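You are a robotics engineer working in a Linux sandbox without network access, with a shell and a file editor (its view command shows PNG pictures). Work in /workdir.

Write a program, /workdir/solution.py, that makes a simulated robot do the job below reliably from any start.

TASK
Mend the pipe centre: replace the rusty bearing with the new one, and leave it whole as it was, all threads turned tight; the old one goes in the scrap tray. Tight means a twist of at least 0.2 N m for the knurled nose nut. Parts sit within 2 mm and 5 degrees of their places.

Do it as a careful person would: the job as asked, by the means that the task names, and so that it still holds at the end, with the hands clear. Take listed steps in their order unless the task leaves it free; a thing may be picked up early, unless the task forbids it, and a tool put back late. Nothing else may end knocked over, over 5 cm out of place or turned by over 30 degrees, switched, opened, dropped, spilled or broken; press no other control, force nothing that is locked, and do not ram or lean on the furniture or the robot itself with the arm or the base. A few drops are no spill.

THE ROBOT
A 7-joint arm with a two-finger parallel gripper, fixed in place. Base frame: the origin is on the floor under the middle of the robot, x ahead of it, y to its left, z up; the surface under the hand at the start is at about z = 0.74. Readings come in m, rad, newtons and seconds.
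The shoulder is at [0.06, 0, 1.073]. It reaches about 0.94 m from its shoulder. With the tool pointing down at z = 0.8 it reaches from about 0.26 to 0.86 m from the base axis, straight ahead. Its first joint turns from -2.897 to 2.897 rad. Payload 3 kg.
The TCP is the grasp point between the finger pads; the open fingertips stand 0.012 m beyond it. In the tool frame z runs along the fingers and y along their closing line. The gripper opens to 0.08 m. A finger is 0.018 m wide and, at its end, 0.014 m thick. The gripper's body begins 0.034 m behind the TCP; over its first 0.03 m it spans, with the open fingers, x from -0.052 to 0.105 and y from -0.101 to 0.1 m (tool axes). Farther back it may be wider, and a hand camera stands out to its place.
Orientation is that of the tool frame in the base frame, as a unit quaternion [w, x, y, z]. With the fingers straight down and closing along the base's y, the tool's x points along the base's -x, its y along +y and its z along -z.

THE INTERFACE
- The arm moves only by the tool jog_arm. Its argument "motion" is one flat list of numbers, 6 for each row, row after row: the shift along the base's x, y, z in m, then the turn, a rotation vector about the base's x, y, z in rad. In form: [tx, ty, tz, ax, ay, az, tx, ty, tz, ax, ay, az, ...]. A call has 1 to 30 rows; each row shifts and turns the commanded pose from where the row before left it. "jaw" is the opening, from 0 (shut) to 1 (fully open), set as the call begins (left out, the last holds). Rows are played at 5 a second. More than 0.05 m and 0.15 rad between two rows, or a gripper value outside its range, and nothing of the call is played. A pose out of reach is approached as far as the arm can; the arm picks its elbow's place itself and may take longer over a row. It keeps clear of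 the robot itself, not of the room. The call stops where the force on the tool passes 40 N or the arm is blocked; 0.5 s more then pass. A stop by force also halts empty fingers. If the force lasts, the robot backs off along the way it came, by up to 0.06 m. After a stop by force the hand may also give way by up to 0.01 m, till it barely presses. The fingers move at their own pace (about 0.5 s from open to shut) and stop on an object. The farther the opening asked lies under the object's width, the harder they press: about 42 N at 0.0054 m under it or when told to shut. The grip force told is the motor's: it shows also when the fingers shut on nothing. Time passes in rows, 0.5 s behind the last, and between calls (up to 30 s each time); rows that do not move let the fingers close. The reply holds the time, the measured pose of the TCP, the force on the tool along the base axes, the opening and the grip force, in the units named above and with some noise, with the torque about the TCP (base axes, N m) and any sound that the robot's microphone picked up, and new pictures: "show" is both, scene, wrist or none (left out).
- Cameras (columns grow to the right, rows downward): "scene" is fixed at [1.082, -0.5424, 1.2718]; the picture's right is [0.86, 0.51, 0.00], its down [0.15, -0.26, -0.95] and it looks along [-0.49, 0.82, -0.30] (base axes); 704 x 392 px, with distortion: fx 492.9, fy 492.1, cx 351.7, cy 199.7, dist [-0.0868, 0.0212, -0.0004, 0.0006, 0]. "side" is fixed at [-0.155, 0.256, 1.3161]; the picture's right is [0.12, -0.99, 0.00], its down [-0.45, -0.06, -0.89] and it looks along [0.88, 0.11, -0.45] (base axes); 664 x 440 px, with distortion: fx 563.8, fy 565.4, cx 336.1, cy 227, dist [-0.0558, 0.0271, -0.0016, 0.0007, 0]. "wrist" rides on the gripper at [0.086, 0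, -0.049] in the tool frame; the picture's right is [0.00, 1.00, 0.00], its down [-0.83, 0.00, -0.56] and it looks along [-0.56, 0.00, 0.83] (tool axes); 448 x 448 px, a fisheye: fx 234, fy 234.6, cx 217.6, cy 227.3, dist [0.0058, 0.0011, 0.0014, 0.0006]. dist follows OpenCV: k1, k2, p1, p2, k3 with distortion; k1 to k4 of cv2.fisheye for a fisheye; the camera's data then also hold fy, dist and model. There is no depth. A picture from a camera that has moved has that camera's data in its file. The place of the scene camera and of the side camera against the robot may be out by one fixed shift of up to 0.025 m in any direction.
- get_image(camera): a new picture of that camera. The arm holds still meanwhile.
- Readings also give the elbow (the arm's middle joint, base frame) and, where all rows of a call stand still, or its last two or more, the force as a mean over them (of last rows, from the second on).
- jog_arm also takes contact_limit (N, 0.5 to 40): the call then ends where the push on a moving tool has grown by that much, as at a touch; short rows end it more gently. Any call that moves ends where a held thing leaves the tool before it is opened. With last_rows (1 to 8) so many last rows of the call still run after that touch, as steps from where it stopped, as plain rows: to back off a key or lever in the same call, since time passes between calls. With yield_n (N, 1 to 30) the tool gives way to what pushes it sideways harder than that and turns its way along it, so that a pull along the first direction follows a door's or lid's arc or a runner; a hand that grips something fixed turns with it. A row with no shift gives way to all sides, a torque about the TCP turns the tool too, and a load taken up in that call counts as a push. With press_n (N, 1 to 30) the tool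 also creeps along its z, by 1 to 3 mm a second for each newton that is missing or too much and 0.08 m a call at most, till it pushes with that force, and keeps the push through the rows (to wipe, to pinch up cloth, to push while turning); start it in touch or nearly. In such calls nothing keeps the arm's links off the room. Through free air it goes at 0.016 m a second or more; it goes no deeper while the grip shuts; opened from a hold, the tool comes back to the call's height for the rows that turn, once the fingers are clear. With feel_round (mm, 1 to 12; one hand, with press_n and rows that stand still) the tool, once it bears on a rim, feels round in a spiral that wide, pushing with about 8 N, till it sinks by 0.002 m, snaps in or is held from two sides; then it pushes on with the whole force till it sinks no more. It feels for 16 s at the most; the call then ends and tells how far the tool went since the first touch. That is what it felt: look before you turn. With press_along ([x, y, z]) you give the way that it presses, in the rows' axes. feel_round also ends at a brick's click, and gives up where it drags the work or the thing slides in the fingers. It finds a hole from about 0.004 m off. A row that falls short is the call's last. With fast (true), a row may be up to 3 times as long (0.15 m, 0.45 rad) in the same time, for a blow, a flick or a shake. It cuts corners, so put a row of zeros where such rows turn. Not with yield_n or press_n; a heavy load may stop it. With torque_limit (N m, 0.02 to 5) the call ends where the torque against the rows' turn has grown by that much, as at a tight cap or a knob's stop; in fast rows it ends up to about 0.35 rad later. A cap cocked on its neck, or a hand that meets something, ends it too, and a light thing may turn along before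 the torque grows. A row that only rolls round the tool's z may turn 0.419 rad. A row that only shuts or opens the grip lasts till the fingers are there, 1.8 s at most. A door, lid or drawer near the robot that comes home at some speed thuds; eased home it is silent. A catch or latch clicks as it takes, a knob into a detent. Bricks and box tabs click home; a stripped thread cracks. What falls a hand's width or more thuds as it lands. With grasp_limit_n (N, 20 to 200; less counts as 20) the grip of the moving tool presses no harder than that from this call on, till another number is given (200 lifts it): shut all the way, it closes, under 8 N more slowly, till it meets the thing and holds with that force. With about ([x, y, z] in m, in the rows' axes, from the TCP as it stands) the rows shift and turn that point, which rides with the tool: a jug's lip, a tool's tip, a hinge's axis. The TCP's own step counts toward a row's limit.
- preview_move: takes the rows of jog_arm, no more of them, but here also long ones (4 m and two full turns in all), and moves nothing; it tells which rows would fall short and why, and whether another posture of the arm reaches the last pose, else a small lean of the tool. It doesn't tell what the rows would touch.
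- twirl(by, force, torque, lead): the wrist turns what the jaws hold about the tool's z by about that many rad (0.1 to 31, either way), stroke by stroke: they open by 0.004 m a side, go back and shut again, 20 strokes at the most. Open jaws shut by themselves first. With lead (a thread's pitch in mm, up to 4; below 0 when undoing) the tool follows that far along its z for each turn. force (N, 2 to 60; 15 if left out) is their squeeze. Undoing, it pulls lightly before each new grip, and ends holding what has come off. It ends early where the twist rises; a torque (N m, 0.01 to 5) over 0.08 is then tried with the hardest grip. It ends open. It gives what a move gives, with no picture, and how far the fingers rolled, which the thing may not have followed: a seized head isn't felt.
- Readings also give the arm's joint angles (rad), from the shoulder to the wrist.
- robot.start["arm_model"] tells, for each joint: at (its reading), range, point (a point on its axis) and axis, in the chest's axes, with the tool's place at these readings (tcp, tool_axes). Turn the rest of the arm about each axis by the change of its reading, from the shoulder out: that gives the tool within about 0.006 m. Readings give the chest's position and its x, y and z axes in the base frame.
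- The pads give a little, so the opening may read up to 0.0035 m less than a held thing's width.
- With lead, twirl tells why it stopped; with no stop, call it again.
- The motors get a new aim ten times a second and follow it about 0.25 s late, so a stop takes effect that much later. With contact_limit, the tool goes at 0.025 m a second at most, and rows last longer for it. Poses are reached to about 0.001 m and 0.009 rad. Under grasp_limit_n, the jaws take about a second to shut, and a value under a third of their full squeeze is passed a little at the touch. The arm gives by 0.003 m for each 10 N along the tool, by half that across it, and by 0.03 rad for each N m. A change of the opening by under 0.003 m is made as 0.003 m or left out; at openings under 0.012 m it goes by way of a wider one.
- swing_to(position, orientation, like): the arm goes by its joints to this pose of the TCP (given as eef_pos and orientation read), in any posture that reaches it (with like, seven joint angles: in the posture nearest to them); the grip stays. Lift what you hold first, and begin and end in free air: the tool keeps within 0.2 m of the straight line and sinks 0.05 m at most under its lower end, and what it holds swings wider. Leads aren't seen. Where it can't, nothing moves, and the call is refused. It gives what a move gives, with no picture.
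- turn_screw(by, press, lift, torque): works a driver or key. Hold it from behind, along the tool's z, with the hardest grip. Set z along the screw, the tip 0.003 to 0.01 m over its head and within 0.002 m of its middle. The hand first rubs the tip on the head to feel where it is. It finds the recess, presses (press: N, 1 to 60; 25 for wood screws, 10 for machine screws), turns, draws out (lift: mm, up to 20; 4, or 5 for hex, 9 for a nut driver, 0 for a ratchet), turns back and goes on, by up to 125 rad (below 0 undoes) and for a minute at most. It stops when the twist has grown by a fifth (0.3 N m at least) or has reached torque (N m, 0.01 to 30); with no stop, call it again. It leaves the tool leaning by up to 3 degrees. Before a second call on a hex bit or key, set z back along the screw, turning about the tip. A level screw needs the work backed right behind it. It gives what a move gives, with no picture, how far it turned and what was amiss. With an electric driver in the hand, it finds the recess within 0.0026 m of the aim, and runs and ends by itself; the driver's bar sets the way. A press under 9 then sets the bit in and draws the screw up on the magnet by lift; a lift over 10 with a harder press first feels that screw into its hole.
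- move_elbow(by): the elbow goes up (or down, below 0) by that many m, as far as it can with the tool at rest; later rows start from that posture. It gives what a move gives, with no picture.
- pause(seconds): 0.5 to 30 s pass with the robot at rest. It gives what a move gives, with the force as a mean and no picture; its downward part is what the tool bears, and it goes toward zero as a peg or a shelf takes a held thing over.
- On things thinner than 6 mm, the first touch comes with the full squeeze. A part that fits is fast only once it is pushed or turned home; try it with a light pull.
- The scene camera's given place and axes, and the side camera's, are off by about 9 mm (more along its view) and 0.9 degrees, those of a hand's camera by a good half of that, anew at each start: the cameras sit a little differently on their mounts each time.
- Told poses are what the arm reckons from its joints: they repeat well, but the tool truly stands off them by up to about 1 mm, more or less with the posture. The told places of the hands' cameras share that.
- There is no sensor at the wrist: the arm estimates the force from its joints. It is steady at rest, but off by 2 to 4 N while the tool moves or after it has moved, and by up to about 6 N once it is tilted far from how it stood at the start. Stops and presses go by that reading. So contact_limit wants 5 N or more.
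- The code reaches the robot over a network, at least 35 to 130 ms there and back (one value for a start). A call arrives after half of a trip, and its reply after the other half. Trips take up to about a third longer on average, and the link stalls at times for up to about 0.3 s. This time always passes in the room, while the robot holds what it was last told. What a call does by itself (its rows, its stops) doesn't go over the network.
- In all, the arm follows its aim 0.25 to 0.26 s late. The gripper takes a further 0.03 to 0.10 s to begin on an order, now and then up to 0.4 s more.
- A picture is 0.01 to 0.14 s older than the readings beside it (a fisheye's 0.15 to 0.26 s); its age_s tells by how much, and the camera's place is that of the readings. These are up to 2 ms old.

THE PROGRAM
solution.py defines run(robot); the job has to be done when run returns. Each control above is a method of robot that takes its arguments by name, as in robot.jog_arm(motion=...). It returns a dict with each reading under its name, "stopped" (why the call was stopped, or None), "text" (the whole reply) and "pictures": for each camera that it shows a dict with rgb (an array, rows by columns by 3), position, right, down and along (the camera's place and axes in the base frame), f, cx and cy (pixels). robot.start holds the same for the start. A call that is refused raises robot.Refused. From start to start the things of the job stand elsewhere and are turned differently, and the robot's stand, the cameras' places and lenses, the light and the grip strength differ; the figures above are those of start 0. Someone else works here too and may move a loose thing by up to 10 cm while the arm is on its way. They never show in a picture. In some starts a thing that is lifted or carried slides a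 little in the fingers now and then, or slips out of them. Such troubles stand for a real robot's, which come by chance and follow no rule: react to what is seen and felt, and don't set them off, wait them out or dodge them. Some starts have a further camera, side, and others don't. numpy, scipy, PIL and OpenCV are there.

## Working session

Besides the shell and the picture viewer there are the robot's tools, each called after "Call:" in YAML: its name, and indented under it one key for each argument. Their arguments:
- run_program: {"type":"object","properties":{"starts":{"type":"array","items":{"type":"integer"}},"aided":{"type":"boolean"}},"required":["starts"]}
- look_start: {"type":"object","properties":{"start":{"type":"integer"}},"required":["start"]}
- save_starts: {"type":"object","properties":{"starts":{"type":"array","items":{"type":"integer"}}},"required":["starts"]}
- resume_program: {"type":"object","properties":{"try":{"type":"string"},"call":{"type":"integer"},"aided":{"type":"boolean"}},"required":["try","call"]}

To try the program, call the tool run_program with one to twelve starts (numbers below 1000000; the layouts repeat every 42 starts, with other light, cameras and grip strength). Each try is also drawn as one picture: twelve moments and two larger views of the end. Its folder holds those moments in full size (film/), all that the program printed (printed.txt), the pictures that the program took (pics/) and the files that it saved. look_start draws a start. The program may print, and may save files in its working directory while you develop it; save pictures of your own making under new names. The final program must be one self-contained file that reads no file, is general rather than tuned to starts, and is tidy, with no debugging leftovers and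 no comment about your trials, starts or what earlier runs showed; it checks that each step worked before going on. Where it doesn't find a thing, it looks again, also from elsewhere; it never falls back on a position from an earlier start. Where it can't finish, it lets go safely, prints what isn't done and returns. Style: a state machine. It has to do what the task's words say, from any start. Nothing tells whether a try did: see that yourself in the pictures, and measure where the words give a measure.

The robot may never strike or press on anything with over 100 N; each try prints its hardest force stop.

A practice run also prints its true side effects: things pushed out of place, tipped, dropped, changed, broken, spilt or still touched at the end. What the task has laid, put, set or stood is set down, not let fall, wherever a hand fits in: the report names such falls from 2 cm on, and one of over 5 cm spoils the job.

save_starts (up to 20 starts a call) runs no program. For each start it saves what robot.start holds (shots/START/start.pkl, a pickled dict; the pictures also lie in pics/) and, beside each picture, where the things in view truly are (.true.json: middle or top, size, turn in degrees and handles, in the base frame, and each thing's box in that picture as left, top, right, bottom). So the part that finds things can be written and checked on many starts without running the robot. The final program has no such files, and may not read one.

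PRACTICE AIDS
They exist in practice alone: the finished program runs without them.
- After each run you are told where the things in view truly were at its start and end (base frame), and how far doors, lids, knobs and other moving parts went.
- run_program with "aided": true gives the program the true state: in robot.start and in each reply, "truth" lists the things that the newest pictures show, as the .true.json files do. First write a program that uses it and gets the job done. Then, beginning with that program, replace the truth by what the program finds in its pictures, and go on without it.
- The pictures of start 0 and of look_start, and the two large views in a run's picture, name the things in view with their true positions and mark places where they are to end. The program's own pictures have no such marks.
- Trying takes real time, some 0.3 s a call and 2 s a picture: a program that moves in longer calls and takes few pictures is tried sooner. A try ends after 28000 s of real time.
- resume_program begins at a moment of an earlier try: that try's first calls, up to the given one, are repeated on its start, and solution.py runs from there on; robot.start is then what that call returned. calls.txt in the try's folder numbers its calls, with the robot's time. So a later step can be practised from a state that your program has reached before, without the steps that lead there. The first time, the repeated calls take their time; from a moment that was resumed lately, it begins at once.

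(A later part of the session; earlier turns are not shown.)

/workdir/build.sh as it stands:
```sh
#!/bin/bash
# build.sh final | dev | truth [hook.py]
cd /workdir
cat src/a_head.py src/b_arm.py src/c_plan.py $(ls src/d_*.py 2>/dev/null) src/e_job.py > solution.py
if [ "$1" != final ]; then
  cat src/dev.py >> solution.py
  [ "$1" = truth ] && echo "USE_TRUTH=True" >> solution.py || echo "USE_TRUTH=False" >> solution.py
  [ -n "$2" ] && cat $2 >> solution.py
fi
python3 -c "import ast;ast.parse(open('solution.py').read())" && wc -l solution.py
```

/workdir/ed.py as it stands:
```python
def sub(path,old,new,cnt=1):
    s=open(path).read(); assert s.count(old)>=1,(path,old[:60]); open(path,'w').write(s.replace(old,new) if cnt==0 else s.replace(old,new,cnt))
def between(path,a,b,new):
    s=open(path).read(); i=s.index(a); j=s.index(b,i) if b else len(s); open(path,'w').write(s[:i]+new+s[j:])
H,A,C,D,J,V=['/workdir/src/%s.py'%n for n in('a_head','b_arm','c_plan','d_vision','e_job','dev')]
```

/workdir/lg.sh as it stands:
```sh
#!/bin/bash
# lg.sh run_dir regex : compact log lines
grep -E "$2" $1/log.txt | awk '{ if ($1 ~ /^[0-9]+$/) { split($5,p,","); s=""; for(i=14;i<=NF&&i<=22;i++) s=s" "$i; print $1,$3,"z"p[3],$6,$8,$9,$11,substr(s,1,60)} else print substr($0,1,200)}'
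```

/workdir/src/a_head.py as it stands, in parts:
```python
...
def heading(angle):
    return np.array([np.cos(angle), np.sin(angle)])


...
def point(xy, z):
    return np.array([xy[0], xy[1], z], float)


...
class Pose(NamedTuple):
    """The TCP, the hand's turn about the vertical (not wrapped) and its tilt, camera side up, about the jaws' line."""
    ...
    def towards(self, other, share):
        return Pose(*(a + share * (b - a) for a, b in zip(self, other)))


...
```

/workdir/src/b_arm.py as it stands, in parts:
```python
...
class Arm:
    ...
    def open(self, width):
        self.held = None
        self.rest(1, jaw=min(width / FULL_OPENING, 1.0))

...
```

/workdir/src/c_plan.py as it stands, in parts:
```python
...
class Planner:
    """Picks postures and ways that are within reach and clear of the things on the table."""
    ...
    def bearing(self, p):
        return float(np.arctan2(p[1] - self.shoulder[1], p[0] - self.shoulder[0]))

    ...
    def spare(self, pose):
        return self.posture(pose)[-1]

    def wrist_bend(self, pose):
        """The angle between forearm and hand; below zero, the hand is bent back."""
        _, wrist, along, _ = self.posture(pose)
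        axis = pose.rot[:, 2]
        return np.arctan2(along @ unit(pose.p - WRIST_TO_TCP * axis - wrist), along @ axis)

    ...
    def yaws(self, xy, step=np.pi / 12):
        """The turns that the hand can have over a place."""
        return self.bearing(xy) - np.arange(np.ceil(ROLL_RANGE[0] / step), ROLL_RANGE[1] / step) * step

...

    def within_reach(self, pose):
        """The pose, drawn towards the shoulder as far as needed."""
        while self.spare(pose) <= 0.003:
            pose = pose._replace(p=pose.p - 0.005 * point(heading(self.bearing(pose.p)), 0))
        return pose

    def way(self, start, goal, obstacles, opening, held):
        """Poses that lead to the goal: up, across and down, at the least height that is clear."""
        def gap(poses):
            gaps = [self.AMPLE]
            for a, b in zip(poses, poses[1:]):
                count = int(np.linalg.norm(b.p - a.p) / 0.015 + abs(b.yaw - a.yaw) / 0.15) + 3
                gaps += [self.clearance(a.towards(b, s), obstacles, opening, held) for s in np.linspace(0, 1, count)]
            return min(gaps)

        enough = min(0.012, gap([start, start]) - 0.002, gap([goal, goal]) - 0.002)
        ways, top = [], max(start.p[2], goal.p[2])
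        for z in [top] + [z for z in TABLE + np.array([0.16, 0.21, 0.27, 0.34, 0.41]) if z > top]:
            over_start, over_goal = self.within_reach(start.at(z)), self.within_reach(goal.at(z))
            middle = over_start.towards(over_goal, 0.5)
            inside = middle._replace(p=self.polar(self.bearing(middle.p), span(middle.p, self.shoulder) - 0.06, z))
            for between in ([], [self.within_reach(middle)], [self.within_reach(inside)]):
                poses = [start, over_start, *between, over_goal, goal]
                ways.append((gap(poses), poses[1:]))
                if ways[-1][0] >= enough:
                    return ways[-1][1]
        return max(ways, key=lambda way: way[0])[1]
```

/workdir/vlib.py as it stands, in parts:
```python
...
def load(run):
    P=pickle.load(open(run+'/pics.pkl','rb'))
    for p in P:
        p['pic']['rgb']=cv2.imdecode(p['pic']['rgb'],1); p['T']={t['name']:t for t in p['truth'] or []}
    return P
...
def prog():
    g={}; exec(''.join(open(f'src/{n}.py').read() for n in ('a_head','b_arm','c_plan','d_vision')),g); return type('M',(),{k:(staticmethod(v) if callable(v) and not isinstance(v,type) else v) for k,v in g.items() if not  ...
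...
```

```bash
cd /workdir; grep -nE "^2(2[4-9]|3[0-9]) |^28[5-9] " runs/021_start85/log.txt | cut -c1-520; echo; grep -E "fetch_awk" runs/017_start43/log.txt | cut -c1-420
```

```text
234:224 t333 attempt.scrap[rusty] n2 p0.6679,0.3471,0.7989 e0.2,-0.3,0.8 y1.310(+0.009) t0.004 F-1,0,0.4 T0.03 w50.0 g0 el+0.10  
235:225 t334 attempt.scrap[rusty] n2 p0.6676,0.3470,0.8755 e-0.1,-0.4,0.5 y1.310(+0.009) t0.003 F-2,0,1.2 T0.07 w50.0 g0 el+0.10  
236:226 t335 attempt.scrap.view.look.rest[rusty] n1 p0.6679,0.3474,0.8758 e0.2,0.0,0.8 y1.310(+0.009) t0.004 F-2,1,1.1 T0.04 w50.0 g0 el+0.10 {'show': 'wrist'} 
238:227 t336 attempt.fetch.open.rest[new] n1 p0.6679,0.3474,0.8757 e0.2,0.0,0.7 y1.310(+0.009) t0.004 F-2,1,1.1 T0.04 w79.9 g0 el+0.10 {'jaw': 1.0} 
239:228 t339 attempt.fetch.look_at.travel[new] n11 p0.4043,0.7221,0.8751 e0.3,0.0,0.1 y1.392(+0.004) t0.003 F-1,-0,0.0 T0.00 w79.9 g0 el+0.03  
240:229 t340 attempt.fetch.look_at.view.look.rest[new] n1 p0.4038,0.7225,0.8761 e-0.4,0.4,1.0 y1.392(+0.004) t0.001 F-1,-1,0.9 T-0.01 w79.9 g0 el+0.03 {'show': 'wrist'} 
242:230 t358 attempt.fetch_awkward.open.rest[new] n1 p0.4038,0.7224,0.8762 e-0.4,0.3,1.1 y1.392(+0.004) t0.001 F-1,-1,1.0 T0.00 w58.0 g0 el+0.03 {'jaw': 0.725} 
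243:231 t360 attempt.fetch_awkward.travel[new] n11 p0.4027,0.7182,0.8752 e8.0,14.5,0.1 y1.579(-1.118) t0.058 F-2,-0,1.0 T0.05 w58.0 g0 el+0.00   out of reach, approached as far as the arm can: row 2 (row 2: the arm is stretched; short by 0.0 m and 0.052 rad)
245:232 t361 attempt.back_off.open.rest[new] n1 p0.4025,0.7183,0.8757 e-0.2,0.1,0.5 y1.579(+0.000) t0.058 F-1,0,0.4 T0.32 w77.8 g0 el+0.01 {'jaw': 0.975} 
246:233 t362 attempt.back_off[new] n2 p0.3996,0.7138,0.8856 e-0.9,0.1,0.6 y1.579(+0.000) t0.058 F-1,0,-1.3 T0.09 w77.8 g0 el+0.02  
247:234 t362 attempt.fetch.open.rest[new] n1 p0.3998,0.7137,0.8855 e-0.7,0.0,0.5 y1.579(+0.000) t0.058 F-1,1,-1.0 T0.09 w77.8 g0 el+0.02 {'jaw': 1.0} 
248:235 t364 attempt.fetch.look_at.travel[new] n4 p0.4054,0.7240,0.8862 e0.2,-0.6,1.2 y1.126(-0.000) t-0.001 F-3,0,0.0 T0.11 w77.8 g0 el+0.02  
249:236 t365 attempt.fetch.look_at.travel[new] n1 p0.4044,0.7250,0.8759 e-0.8,0.4,0.9 y1.127(+0.001) t-0.002 F-1,2,0.8 T0.13 w77.8 g0 el+0.02  
250:237 t365 attempt.fetch.look_at.view.look.rest[new] n1 p0.4049,0.7249,0.8755 e0.3,0.0,-0.1 y1.127(+0.001) t-0.001 F-1,1,0.3 T0.15 w77.8 g0 el+0.02 {'show': 'wrist'} 
252:238 t382 attempt.fetch_awkward.open.rest[new] n1 p0.4050,0.7249,0.8756 e0.4,0.0,-0.0 y1.127(+0.001) t-0.001 F-1,1,0.4 T0.15 w58.0 g0 el+0.02 {'jaw': 0.725} 
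253:239 t385 attempt.fetch_awkward.travel[new] n11 p0.4034,0.7210,0.8751 e10.9,20.3,-0.5 y1.265(-1.170) t0.040 F-0,0,-0.6 T0.17 w58.0 g0 el+0.00   out of reach, approached as far as the arm can: row 2 (row 2: the arm is stretched; short by 0.001 m and 0.105 rad)
310:285 t518 attempt.fetch.look_at.travel[new] n1 p0.4059,0.7246,0.8758 e-0.2,0.4,0.8 y0.338(-0.002) t-0.002 F-1,2,-0.2 T0.24 w77.8 g0 el+0.00  
311:286 t519 attempt.fetch.look_at.view.look.rest[new] n1 p0.4059,0.7245,0.8758 e-0.1,0.0,0.2 y0.338(-0.002) t-0.002 F-1,2,-0.5 T0.22 w77.8 g0 el+0.00 {'show': 'wrist'} 
313:287 t537 attempt.fetch_awkward.open.rest[new] n1 p0.4059,0.7245,0.8758 e-0.1,0.0,0.2 y0.338(-0.002) t-0.002 F-1,2,-0.6 T0.22 w58.0 g0 el+0.00 {'jaw': 0.725} 
314:288 t540 attempt.fetch_awkward.travel[new] n14 p0.3981,0.7082,0.8753 e17.4,35.0,-0.3 y0.822(-1.219) t0.109 F-2,1,-0.6 T0.14 w58.0 g0 el-0.00   out of reach, approached as far as the arm can: row 5 (row 5: the arm is stretched; short by 0.002 m and 0.122 rad)
316:289 t540 attempt.give_up.attempt.back_off.open.rest[new] n1 p0.3980,0.7082,0.8753 e-0.1,0.0,0.0 y0.822(+0.000) t0.109 F-1,1,-0.6 T0.14 w77.8 g0 el-0.00 {'jaw': 0.975} 

224 t332 fetch_awkward.open.rest[new] n1 p0.4049,0.7241,0.8742 e0.5,-0.2,-0.1 y1.915(+0.002) t0.002 F1,-0,0.2 T0.17 w58.0 g0 el-0.01 {'jaw': 0.725} 
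225 t334 fetch_awkward.travel[new] n1 p0.4050,0.7244,0.8752 e0.6,0.1,0.2 y1.915(+0.002) t0.002 F1,-0,0.0 T0.18 w58.0 g0 el-0.00  
226 t336 fetch_awkward.travel[new] n8 p0.3940,0.7042,0.8749 e0.0,0.3,-0.1 y2.828(+0.000) t0.391 F1,1,0.0 T0.10 w58.0 g0 el+0.02  
227 t338 fetch_awkward.travel[new] n8 p0.4344,0.7919,0.8745 e-0.6,-0.1,-0.5 y3.743(-0.000) t0.781 F1,-0,-0.8 T0.08 w58.0 g0 el+0.01  
228 t340 fetch_awkward[new] n5 p0.4356,0.7922,0.7894 e0.6,0.2,0.6 y3.741(-0.002) t0.782 F-0,2,-0.1 T-0.10 w58.0 g0 el+0.01  
229 t340 fetch_awkward.descend[new] n1 p0.4351,0.7922,0.7938 e0.1,0.2,0.0 y3.743(-0.000) t0.781 F-0,2,-0.3 T-0.09 w58.0 g0 el+0.01  
230 t343 fetch_awkward.descend.lower[new] n9 p0.4353,0.7926,0.7590 e0.3,0.6,0.2 y3.743(-0.000) t0.780 F2,1,0.2 T0.14 w58.0 g0 el+0.01 {'contact_limit': 10} 
231 t344 fetch_awkward.take_hold.grip.rest[new] n1 p0.4352,0.7927,0.7589 e0.2,0.7,0.1 y3.741(-0.001) t0.780 F2,1,0.1 T0.15 w38.7 g46 el+0.01 {'jaw': 0.0} 
232 t345 fetch_awkward.take_hold.grip.rest[new] n1 p0.4352,0.7927,0.7589 e0.2,0.7,0.1 y3.741(-0.001) t0.780 F2,1,0.1 T0.16 w38.7 g47 el+0.01  
233 t346 fetch_awkward[new] n4 p0.4357,0.7923,0.7881 e0.7,0.3,-0.7 y3.740(-0.003) t0.781 F0,2,-0.8 T-0.03 w38.7 g47 el+0.01  
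234 t348 fetch_awkward[new] n5 p0.4355,0.7921,0.8744 e0.5,0.1,-0.6 y3.742(-0.000) t0.783 F2,1,0.8 T0.18 w38.7 g46 el+0.01  
```

```bash
cd /workdir && for s in 90 109; do grep -E "force on|40 N|passed" runs/021_start$s/log.txt | cut -c1-330; done; ./lg.sh runs/021_start120 '^4(4[5-9]|5[0-9]|6[0-9]|7[0-9]|8[0-9]) '
```

```text
35 t62 attempt.measure.feel_top.lower[nose] n10 p0.3830,0.5936,0.8560 e0.3,-0.1,6.7 y-0.178(-0.000) t0.002 F1,-1,1.8 T0.02 w14.0 g0 el+0.13 {'contact_limit': 8} stopped in row 10: the force on the tool changed by as much as was asked; the commanded pose now lies on the row's line, as far along as the tool got
36 t63 attempt.measure.feel_top.lower[nose] n5 p0.3829,0.5936,0.8560 e0.2,-0.1,6.7 y-0.178(-0.000) t0.002 F1,-0,1.2 T0.05 w14.0 g0 el+0.13 {'contact_limit': 8} stopped in row 4: the force on the tool changed by as much as was asked; the commanded pose now lies on the row's line, as far along as the tool got
121 t188 attempt.park.set_down.lower[nose] n9 p0.2418,0.6550,0.7535 e-0.9,0.9,4.3 y3.659(+0.004) t-0.001 F-0,0,1.5 T0.15 w24.4 g45 el+0.02 {'contact_limit': 8} stopped in row 9: the force on the tool changed by as much as was asked; the commanded pose now lies on the row's line, as far along as the tool got
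122 t190 attempt.park.set_down.lower[nose] n3 p0.2419,0.6551,0.7535 e-0.8,1.0,4.3 y3.659(+0.004) t-0.001 F-0,0,2.1 T0.17 w24.4 g45 el+0.02 {'contact_limit': 8} stopped in row 3: the force on the tool changed by as much as was asked; the commanded pose now lies on the row's line, as far along as the tool got
141 t216 attempt.park.set_down.lower[collar] n9 p0.2428,0.5340,0.7541 e0.4,0.1,4.3 y3.072(-0.003) t0.002 F0,1,1.8 T0.14 w26.5 g45 el+0.04 {'contact_limit': 8} stopped in row 9: the force on the tool changed by as much as was asked; the commanded pose now lies on the row's line, as far along as the tool got
142 t218 attempt.park.set_down.lower[collar] n3 p0.2433,0.5339,0.7540 e0.9,0.0,4.2 y3.072(-0.003) t-0.006 F-1,1,2.0 T0.12 w26.5 g46 el+0.04 {'contact_limit': 8} stopped in row 3: the force on the tool changed by as much as was asked; the commanded pose now lies on the row's line, as far along as the tool got
161 t246 attempt.park.set_down.lower[cone] n9 p0.2423,0.3937,0.7672 e0.1,-0.2,4.6 y3.234(+0.002) t0.004 F-2,1,-3.6 T0.19 w57.7 g45 el+0.03 {'contact_limit': 8} stopped in row 8: the force on the tool passed its limit at 40 N (the readings are from after the stop); the commanded pose is now the measured one
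162 t247 attempt.park.set_down.lower[cone] n4 p0.2423,0.3939,0.7670 e0.0,0.2,4.4 y3.234(+0.000) t0.004 F-2,1,-3.0 T0.20 w57.7 g45 el+0.03 {'contact_limit': 8} stopped in row 4: the force on the tool changed by as much as was asked; the commanded pose now lies on the row's line, as far along as the tool got
200 t303 attempt.park.set_down.lower[spacer] n9 p0.1633,0.5943,0.7544 e0.3,0.4,4.0 y3.230(-0.003) t0.004 F1,0,1.3 T0.21 w24.7 g45 el+0.03 {'contact_limit': 8} stopped in row 9: the force on the tool changed by as much as was asked; the commanded pose now lies on the row's line, as far along as the tool got
201 t305 attempt.park.set_down.lower[spacer] n3 p0.1632,0.5943,0.7544 e0.2,0.4,4.0 y3.230(-0.003) t0.002 F1,0,0.7 T0.16 w24.7 g46 el+0.03 {'contact_limit': 8} stopped in row 3: the force on the tool changed by as much as was asked; the commanded pose now lies on the row's line, as far along as the tool got
248 t375 attempt.fit.lower[new] n17 p0.3831,0.5942,0.8188 e0.1,0.1,8.6 y3.430(+0.001) t0.002 F-0,2,3.3 T0.12 w39.0 g45 el+0.01 {'contact_limit': 8} stopped in row 17: the force on the tool changed by as much as was asked; the commanded pose now lies on the row's line, as far along as the tool got
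249 t376 attempt.fit.lower[new] n6 p0.3831,0.5942,0.8188 e0.1,0.1,8.6 y3.430(+0.001) t0.002 F-0,2,3.3 T0.11 w39.0 g45 el+0.01 {'contact_limit': 8} stopped in row 5: the force on the tool changed by as much as was asked; the commanded pose now lies on the row's line, as far along as the tool got
261 t389 attempt.seat.feel_top.lower[new] n11 p0.3818,0.5933,0.8207 e-0.6,-0.6,15.7 y3.423(-0.007) t-0.003 F-2,-1,1.2 T0.09 w22.1 g0 el+0.01 {'contact_limit': 8} stopped in row 6: the force on the tool changed by as much as was asked; the commanded pose now lies on the row's line, as far along as the tool got
262 t391 attempt.seat.feel_top.lower[new] n11 p0.3818,0.5940,0.8207 e-0.6,0.1,15.7 y3.423(-0.007) t-0.003 F-2,-0,0.5 T0.09 w22.1 g0 el+0.01 {'contact_limit': 8} stopped in row 4: the force on the tool changed by as much as was asked; the commanded pose now lies on the row's line, as far along as the tool got
301 t440 attempt.seat.feel_top.lower[spacer] n5 p0.3827,0.5941,0.8202 e0.3,0.2,3.2 y1.862(+0.003) t0.002 F-4,0,2.2 T0.11 w15.9 g0 el+0.06 {'contact_limit': 8} stopped in row 5: the force on the tool changed by as much as was asked; the commanded pose now lies on the row's line, as far along as the tool got
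328 t475 attempt.fit.lower[small] n13 p0.3827,0.5939,0.8333 e0.3,-0.0,12.8 y3.433(+0.003) t0.000 F-2,1,3.2 T0.28 w30.9 g45 el+0.02 {'contact_limit': 8} stopped in row 11: the force on the tool changed by as much as was asked; the commanded pose now lies on the row's line, as far along as the tool got
329 t476 attempt.fit.lower[small] n9 p0.3827,0.5940,0.8333 e0.3,0.1,12.8 y3.433(+0.003) t0.000 F-2,1,3.3 T0.30 w30.9 g45 el+0.02 {'contact_limit': 8} stopped in row 5: the force on the tool changed by as much as was asked; the commanded pose now lies on the row's line, as far along as the tool got
341 t489 attempt.seat.feel_top.lower[small] n5 p0.3825,0.5944,0.8302 e0.1,0.5,3.2 y3.428(-0.001) t0.002 F-2,1,1.0 T0.08 w15.9 g0 el+0.02 {'contact_limit': 8} stopped in row 5: the force on the tool changed by as much as was asked; the commanded pose now lies on the row's line, as far along as the tool got
375 t535 attempt.seat.feel_top.lower[cone] n6 p0.3823,0.5941,0.8351 e-0.1,0.2,3.1 y1.855(-0.004) t0.000 F-1,-0,2.9 T0.14 w16.4 g0 el+0.08 {'contact_limit': 8} stopped in row 6: the force on the tool changed by as much as was asked; the commanded pose now lies on the row's line, as far along as the tool got
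408 t575 attempt.seat.feel_top.lower[collar] n6 p0.3819,0.5936,0.8438 e-0.5,-0.3,2.8 y3.430(+0.001) t0.008 F0,0,1.0 T-0.02 w16.4 g0 el+0.02 {'contact_limit': 8} stopped in row 6: the force on the tool changed by as much as was asked; the commanded pose now lies on the row's line, as far along as the tool got
550 t754 attempt.tighten.feel_top.lower[nose] n7 p0.3829,0.5935,0.8561 e0.5,-0.3,3.1 y1.392(-0.001) t-0.004 F-1,0,3.4 T0.15 w13.8 g0 el+0.09 {'contact_limit': 8} stopped in row 7: the force on the tool changed by as much as was asked; the commanded pose now lies on the row's line, as far along as the tool got
37 t62 attempt.measure.feel_top.lower[nose] n10 p0.5225,0.5929,0.8566 e-0.7,-0.6,7.3 y-0.338(+0.005) t0.002 F-0,0,1.6 T-0.11 w14.3 g0 el+0.04 {'contact_limit': 8} stopped in row 9: the force on the tool changed by as much as was asked; the commanded pose now lies on the row's line, as far along as the tool got
38 t63 attempt.measure.feel_top.lower[nose] n5 p0.5225,0.5929,0.8566 e-0.7,-0.6,7.3 y-0.338(+0.005) t0.002 F-1,0,2.1 T-0.11 w14.3 g0 el+0.04 {'contact_limit': 8} stopped in row 5: the force on the tool changed by as much as was asked; the commanded pose now lies on the row's line, as far along as the tool got
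115 t178 attempt.park.set_down.lower[nose] n9 p0.4636,0.4547,0.7545 e0.4,0.6,4.3 y3.471(+0.009) t-0.004 F0,0,1.4 T-0.04 w24.5 g42 el-0.06 {'contact_limit': 8} stopped in row 9: the force on the tool changed by as much as was asked; the commanded pose now lies on the row's line, as far along as the tool got
116 t179 attempt.park.set_down.lower[nose] n3 p0.4638,0.4549,0.7545 e0.6,0.8,4.3 y3.469(+0.006) t-0.004 F0,0,1.6 T-0.05 w24.5 g42 el-0.06 {'contact_limit': 8} stopped in row 3: the force on the tool changed by as much as was asked; the commanded pose now lies on the row's line, as far along as the tool got
135 t207 attempt.park.set_down.lower[collar] n9 p0.3848,0.5342,0.7544 e0.7,0.2,4.4 y2.861(+0.002) t-0.001 F0,-0,1.6 T0.05 w26.6 g42 el-0.04 {'contact_limit': 8} stopped in row 9: the force on the tool changed by as much as was asked; the commanded pose now lies on the row's line, as far along as the tool got
136 t208 attempt.park.set_down.lower[collar] n3 p0.3851,0.5345,0.7543 e1.0,0.5,4.3 y2.861(+0.002) t-0.001 F0,-0,1.8 T0.04 w26.6 g42 el-0.04 {'contact_limit': 8} stopped in row 3: the force on the tool changed by as much as was asked; the commanded pose now lies on the row's line, as far along as the tool got
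174 t265 attempt.park.set_down.lower[small] n9 p0.3638,0.4346,0.7547 e0.2,0.5,3.7 y2.792(-0.002) t0.002 F-0,-1,0.8 T0.03 w30.8 g42 el-0.04 {'contact_limit': 8} stopped in row 9: the force on the tool changed by as much as was asked; the commanded pose now lies on the row's line, as far along as the tool got
175 t267 attempt.park.set_down.lower[small] n3 p0.3636,0.4347,0.7546 e-0.0,0.6,3.6 y2.792(-0.002) t0.002 F-0,-0,1.5 T0.04 w30.8 g42 el-0.04 {'contact_limit': 8} stopped in row 3: the force on the tool changed by as much as was asked; the commanded pose now lies on the row's line, as far along as the tool got
238 t373 attempt.park.set_down.lower[new] n9 p0.2442,0.5337,0.7561 e-0.7,0.4,3.8 y2.548(-0.001) t-0.256 F0,-0,2.3 T0.11 w38.8 g42 el-0.10 {'contact_limit': 8} stopped in row 9: the force on the tool changed by as much as was asked; the commanded pose now lies on the row's line, as far along as the tool got
239 t374 attempt.park.set_down.lower[new] n3 p0.2443,0.5337,0.7561 e-0.6,0.4,3.8 y2.550(+0.001) t-0.256 F0,0,1.7 T0.10 w38.8 g42 el-0.10 {'contact_limit': 8} stopped in row 3: the force on the tool changed by as much as was asked; the commanded pose now lies on the row's line, as far along as the tool got
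297 t463 attempt.fit.lower[new] n17 p0.5238,0.5944,0.8224 e0.2,0.2,11.6 y3.004(+0.001) t0.002 F1,2,-2.0 T0.06 w38.8 g42 el-0.07 {'contact_limit': 8} stopped in row 15: the force on the tool changed by as much as was asked; the commanded pose now lies on the row's line, as far along as the tool got
298 t465 attempt.fit.lower[new] n8 p0.5238,0.5944,0.8224 e0.2,0.2,11.6 y3.004(+0.001) t0.002 F0,0,1.4 T0.06 w38.8 g42 el-0.07 {'contact_limit': 8} stopped in row 6: the force on the tool changed by as much as was asked; the commanded pose now lies on the row's line, as far along as the tool got
309 t478 attempt.seat.feel_top.lower[new] n10 p0.5235,0.5938,0.8132 e-0.0,-0.4,7.6 y3.002(-0.001) t-0.004 F-0,-1,1.6 T0.03 w21.7 g0 el-0.07 {'contact_limit': 8} stopped in row 10: the force on the tool changed by as much as was asked; the commanded pose now lies on the row's line, as far along as the tool got
310 t479 attempt.seat.feel_top.lower[new] n6 p0.5236,0.5938,0.8132 e0.1,-0.4,7.6 y3.002(-0.001) t-0.004 F0,-1,1.2 T0.02 w21.7 g0 el-0.07 {'contact_limit': 8} stopped in row 5: the force on the tool changed by as much as was asked; the commanded pose now lies on the row's line, as far along as the tool got
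380 t594 attempt.park.set_down.lower[spacer] n9 p0.4842,0.3540,0.7558 e0.4,-0.0,4.0 y2.534(+0.005) t-0.175 F0,-1,1.2 T0.04 w24.8 g42 el-0.11 {'contact_limit': 8} stopped in row 8: the force on the tool changed by as much as was asked; the commanded pose now lies on the row's line, as far along as the tool got
381 t596 attempt.park.set_down.lower[spacer] n3 p0.4845,0.3542,0.7557 e0.7,0.2,3.9 y2.534(+0.005) t-0.173 F-0,-0,0.1 T0.04 w24.8 g42 el-0.11 {'contact_limit': 8} stopped in row 3: the force on the tool changed by as much as was asked; the commanded pose now lies on the row's line, as far along as the tool got
413 t636 attempt.seat.feel_top.lower[spacer] n5 p0.5231,0.5938,0.8208 e-0.4,-0.4,3.2 y0.907(-0.002) t0.002 F-1,-1,0.8 T0.05 w15.7 g0 el-0.02 {'contact_limit': 8} stopped in row 5: the force on the tool passed its limit at 40 N (the readings are from after the stop); the commanded pose is now the measured one
438 t669 attempt.fit.lower[small] n13 p0.5239,0.5944,0.8343 e0.2,0.4,12.8 y2.475(-0.004) t-0.001 F-1,-0,0.8 T0.05 w30.8 g42 el-0.06 {'contact_limit': 8} stopped in row 12: the force on the tool changed by as much as was asked; the commanded pose now lies on the row's line, as far along as the tool got
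439 t671 attempt.fit.lower[small] n9 p0.5239,0.5944,0.8343 e0.2,0.4,12.8 y2.475(-0.004) t-0.001 F-0,-0,0.8 T0.03 w30.8 g42 el-0.06 {'contact_limit': 8} stopped in row 4: the force on the tool changed by as much as was asked; the commanded pose now lies on the row's line, as far along as the tool got
450 t683 attempt.seat.feel_top.lower[small] n5 p0.5240,0.5944,0.8314 e0.5,0.2,3.8 y2.475(-0.004) t-0.002 F0,-0,1.4 T-0.01 w15.7 g0 el-0.06 {'contact_limit': 8} stopped in row 5: the force on the tool changed by as much as was asked; the commanded pose now lies on the row's line, as far along as the tool got
451 t685 attempt.seat.feel_top.lower[small] n3 p0.5240,0.5945,0.8314 e0.5,0.3,3.8 y2.475(-0.004) t-0.002 F-1,-0,1.6 T0.00 w15.7 g0 el-0.06 {'contact_limit': 8} stopped in row 3: the force on the tool changed by as much as was asked; the commanded pose now lies on the row's line, as far along as the tool got
569 t857 attempt.park.set_down.lower[nose] n9 p0.4597,0.4562,0.7566 e0.5,-0.2,4.0 y2.677(-0.000) t0.869 F-0,-0,-0.5 T0.05 w24.8 g42 el-0.01 {'contact_limit': 8} stopped in row 9: the force on the tool changed by as much as was asked; the commanded pose now lies on the row's line, as far along as the tool got
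570 t859 attempt.park.set_down.lower[nose] n3 p0.4596,0.4562,0.7565 e0.4,-0.2,3.9 y2.674(-0.003) t0.872 F0,-0,-0.5 T0.04 w24.8 g42 el-0.01 {'contact_limit': 8} stopped in row 3: the force on the tool changed by as much as was asked; the commanded pose now lies on the row's line, as far along as the tool got
445 attempt.fetch[nose] z0.7574 e-0.0,-0.7,0.3 t0.002 F0,2,-2.5 w47.6 
446 attempt.fetch.roll[nose] z0.7578 e-0.8,0.5,0.7 t0.004 F2,-1,-3.1 w47.6 
447 attempt.fetch[nose] z0.7547 e-0.2,0.3,0.6 t0.002 F0,2,-1.6 w47.6 
448 attempt.fetch.take_hold.grip.rest[nose] z0.7545 e-0.2,0.2,0.4 t0.002 F0,2,-1.6 w24.7  {'jaw': 0.0}
449 attempt.fetch.take_hold.grip.rest[nose] z0.7545 e-0.2,0.2,0.4 t0.002 F0,2,-1.6 w24.7  {'jaw': 0.0}
450 attempt.fetch[nose] z0.8704 e0.4,-0.5,-0.2 t0.003 F-0,1,-2.4 w24.7 
451 attempt.fit.travel[nose] z0.8708 e-0.0,-0.1,-0.2 t0.002 F0,1,-1.4 w24.7 
452 attempt.fit.travel[nose] z0.8708 e-0.6,0.0,-0.2 t-0.001 F0,2,-1.9 w24.4 
453 attempt.fit[nose] z0.8640 e0.3,0.4,-0.0 t-0.000 F-0,1,0.7 w24.4 
454 attempt.fit[nose] z0.8591 e-0.1,-0.6,0.1 t-0.000 F0,1,-2.8 w24.4 
455 attempt.fit.lower[nose] z0.8568 e-0.3,-0.2,5.8 t0.001 F-0,1,0.8 w24.4  {'contact_limit': 8} stopped in row 3: the force on
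456 attempt.fit.lower[nose] z0.8568 e-0.3,-0.2,5.8 t0.001 F-0,1,0.8 w24.4  {'contact_limit': 8} stopped in row 4: the force on
457 attempt.fit.rest[nose] z0.8568 e-0.3,-0.3,0.0 t0.006 F-1,-0,7.7 w24.4  {'press_n': 9, 'feel_round': 4} stopped in row 3: it
458 attempt.fit.lower[nose] z0.8568 e0.0,0.0,5.8 t0.006 F0,2,0.9 w24.4  {'contact_limit': 8} stopped in row 2: the force on
459 attempt.back_off[nose] z0.8853 e-0.3,-0.4,0.3 t0.004 F-1,2,-2.6 w24.4 
460 attempt.park.travel[nose] z0.8846 e0.0,0.9,-0.4 t-0.002 F0,0,-1.7 w24.4 
461 attempt.park.travel[nose] z0.8748 e0.0,0.6,-0.2 t-0.000 F0,2,-1.1 w24.4 
462 attempt.park.view.look.rest[nose] z0.8746 e-0.1,0.1,-0.3 t-0.002 F1,2,-1.5 w24.4  {'show': 'wrist'}
463 attempt.park.set_down[nose] z0.7950 e0.4,0.4,0.5 t0.003 F-1,1,-0.8 w24.4 
464 attempt.park.set_down.lower[nose] z0.7628 e0.1,-0.2,0.3 t0.000 F-0,1,0.5 w24.4  {'contact_limit': 8}
465 attempt.park.set_down.lower[nose] z0.7576 e-0.4,-0.1,7.1 t0.000 F-1,2,-0.3 w24.4  {'contact_limit': 8} stopped in row 8: the force on
466 attempt.park.set_down.lower[nose] z0.7576 e-0.3,-0.0,7.1 t0.000 F-0,2,-1.9 w24.4  {'contact_limit': 8} stopped in row 4: the force on
467 attempt.park.set_down.relax[nose] z0.7576 e0.0,0.0,0.0 t0.000 F0,2,-2.7 w24.4 
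468 attempt.park.set_down.open.rest[nose] z0.7576 e0.0,0.0,0.0 t0.000 F-0,2,-2.7 w48.4  {'jaw': 0.6}
469 attempt.park[nose] z0.8745 e-0.1,-0.4,-0.5 t0.000 F2,1,-2.3 w48.4 
470 attempt.park.view.look.rest[nose] z0.8747 e-0.1,0.1,-0.3 t0.000 F0,1,-3.3 w48.4  {'show': 'wrist'}
471 attempt.fetch.open.rest[nose] z0.8746 e0.0,0.1,-0.4 t0.000 F0,1,-3.4 w80.1  {'jaw': 1.0}
472 attempt.fetch.look_at.travel[nose] z0.8749 e-0.0,-0.3,-0.1 t0.000 F-1,1,-0.9 w80.1 
473 attempt.fetch.look_at.view.look.rest[nose] z0.8748 e-0.2,-0.1,-0.1 t0.000 F-1,1,-1.0 w80.1  {'show': 'wrist'}
474 attempt.fetch.open.rest[nose] z0.8748 e-0.1,-0.1,-0.1 t0.000 F-1,1,-1.0 w48.1  {'jaw': 0.6}
475 attempt.fetch.travel[nose] z0.8750 e0.1,-0.3,0.0 t0.001 F0,0,-0.5 w48.1 
476 attempt.fetch.descend[nose] z0.7891 e0.3,0.6,0.0 t-0.002 F1,1,-0.6 w48.1 
477 attempt.fetch.descend.lower[nose] z0.7538 e-0.2,0.2,-0.3 t-0.002 F0,1,0.7 w48.1  {'contact_limit': 10}
478 attempt.fetch.grip.rest[nose] z0.7538 e0.5,-0.1,-0.3 t-0.002 F-0,1,1.0 w24.4  {'jaw': 0.0}
479 attempt.fetch.grip.rest[nose] z0.7538 e0.5,-0.1,-0.3 t-0.002 F-1,1,0.9 w24.4  {'jaw': 0.0}
480 attempt.fetch.open.rest[nose] z0.7538 e0.4,-0.0,-0.3 t-0.002 F-1,1,0.8 w48.6  {'jaw': 0.6}
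481 attempt.fetch[nose] z0.7576 e0.7,0.1,0.5 t-0.002 F0,2,-1.4 w48.6 
482 attempt.fetch.roll[nose] z0.7576 e0.6,0.2,0.5 t-0.007 F1,2,-1.1 w48.6 
483 attempt.fetch[nose] z0.7543 e0.3,0.1,0.2 t-0.006 F-1,0,-3.5 w48.6 
484 attempt.fetch.take_hold.grip.rest[nose] z0.7542 e0.3,0.1,0.1 t-0.006 F-1,0,-3.5 w24.7  {'jaw': 0.0}
485 attempt.fetch.take_hold.grip.rest[nose] z0.7542 e0.3,0.1,0.1 t-0.006 F-1,0,-3.5 w24.7  {'jaw': 0.0}
486 attempt.fetch[nose] z0.8703 e-0.2,-0.4,-0.3 t-0.006 F-0,1,-2.0 w24.7 
487 attempt.fit.travel[nose] z0.8704 e-1.0,-0.2,-0.3 t-0.001 F-1,2,-1.2 w24.7 
488 attempt.fit[nose] z0.8632 e-0.6,-0.8,-0.5 t-0.001 F-1,0,-0.8 w24.7 
489 attempt.fit[nose] z0.8596 e0.5,0.4,0.9 t0.000 F0,0,-1.3 w24.7 
```

```bash
cd /workdir && cat > e3.py <<'EOF'
from ed import *
between(C,'    def within_reach(self','    def way(','''    def within_reach(self, pose, spare=0.003):
        """The pose, drawn towards the shoulder till it has so much reach to spare."""
        while self.spare(pose) <= spare:
            pose = pose._replace(p=pose.p - 0.005 * point(heading(self.bearing(pose.p)), 0))
        return pose

''')
between(C,'            middle = over_start.towards','                poses = [start, over_start','''            for count, inward, spare in ((0, 0.0, 0.0), (1, 0.0, 0.003), (1, 0.06, 0.003), (5, 0.0, 0.025)):
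                between = [over_start.towards(over_goal, (index + 0.5) / count) for index in range(count)]
                between = [self.within_reach(self.drawn_in(pose, inward), spare) for pose in between]
''')
sub(C,'''            pose = pose._replace(p=pose.p - 0.005 * point(heading(self.bearing(pose.p)), 0))
''','''            pose = self.drawn_in(pose, 0.005)
''')
sub(C,'''    def within_reach(self''','''    def drawn_in(self, pose, by):
        return pose._replace(p=pose.p - by * point(heading(self.bearing(pose.p)), 0))

    def within_reach(self''')
EOF
python3 e3.py; ./build.sh dev; cat vlib.py | head -30; cat > t6.py <<'EOF'
from vlib import *
M=prog(); import glob
st=pickle.load(open(sorted(glob.glob('shots/*/start.pkl'))[0],'rb')); P=M.Planner(st); ob=np.array([[0,0,-1.]])
bad=0;n=0
for y0 in P.yaws((.439,.795)):
  for y1,t,xy in ((3.74,.78,(.435,.792)),(4.0,.87,(.435,.792)),(4.2,.7,(.435,.792)),(3.3,.6,(.42,.77)),(2.,0,(.3,.5))):
    a=P.within_reach(M.Pose(np.array([.439,.795,.875]),y0)); b=P.within_reach(M.Pose(np.array([*xy,.875]),y1,t))
    for a,b in ((a,b),(b,a)):
        W=[a]+P.way(a,b,ob,.058,None); sp=min(P.spare(u.towards(v,s)) for u,v in zip(W,W[1:]) for s in np.linspace(0,1,30)); wb=min(P.wrist_bend(u.towards(v,s)) for u,v in zip(W,W[1:]) for s in np.linspace(0,1,30)); n+=1
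        if sp<.002 or wb<-.3: bad+=1; print('%.2f %.2f %.2f n%d sp %.4f wb %.2f'%(y0,y1,t,len(W),sp,wb))
print(bad,n)
EOF
python3 t6.py | tail -20
```

```text
1615 solution.py
import pickle,glob,numpy as np,cv2
np.set_printoptions(precision=4,suppress=True,linewidth=200)
def load(run):
    P=pickle.load(open(run+'/pics.pkl','rb'))
    for p in P:
        p['pic']['rgb']=cv2.imdecode(p['pic']['rgb'],1); p['T']={t['name']:t for t in p['truth'] or []}
    return P
def proj(pic,P):
    d=P-pic['position']; c=np.stack([d@pic['right'],d@pic['down'],d@pic['along']],-1)
    r=np.hypot(c[...,0],c[...,1])+1e-12; th=np.arctan2(r,c[...,2]); k=pic['dist']
    td=th*(1+k[0]*th**2+k[1]*th**4+k[2]*th**6+k[3]*th**8)
    return np.stack([pic['cx']+pic['f']*td*c[...,0]/r,pic['cy']+pic['fy']*td*c[...,1]/r],-1)
def rect(pic,xy,z,half,res):
    g=np.arange(-half,half+res/2,res); X,Y=np.meshgrid(xy[0]+g,xy[1]-g); uv=proj(pic,np.stack([X,Y,0*X+z],-1)).astype(np.float32)
    return cv2.remap(pic['rgb'],uv[...,0],uv[...,1],cv2.INTER_CUBIC)
def mont(ims,cols,path='pics/m.png'):
    h=max(i.shape[0] for i in ims); w=max(i.shape[1] for i in ims); rows=-(-len(ims)//cols); M=np.zeros((rows*h,cols*w,3),np.uint8)
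    for k,i in enumerate(ims): M[k//cols*h:k//cols*h+i.shape[0],k%cols*w:k%cols*w+i.shape[1]]=i
    cv2.imwrite(path,M[...,::-1])
TRUE={'nose nut':'knurled nose nut','collar':'retaining collar','cone':'centre cone','small bearing':'small front bearing','spacer':'bearing spacer','rusty bearing':'rusty bearing','new bearing':'new bearing'}
def prog():
    g={}; exec(''.join(open(f'src/{n}.py').read() for n in ('a_head','b_arm','c_plan','d_vision')),g); return type('M',(),{k:(staticmethod(v) if callable(v) and not isinstance(v,type) else v) for k,v in g.items() if not k.startswith('__')})
def view(M,p,mount=np.zeros(6)):
    from scipy.spatial.transform import Rotation
    R=Rotation.from_quat(np.roll(p['ori'],-1)).as_matrix(); pose=M.Pose(np.array(p['pos']),np.arctan2(-R[0,1],R[1,1]),np.arcsin(R[2,0]))
    return M.View(p['pic'],pose,p['width'],{q.name:q for q in M.FACES}.get(p['held']),mount)
0 180
```

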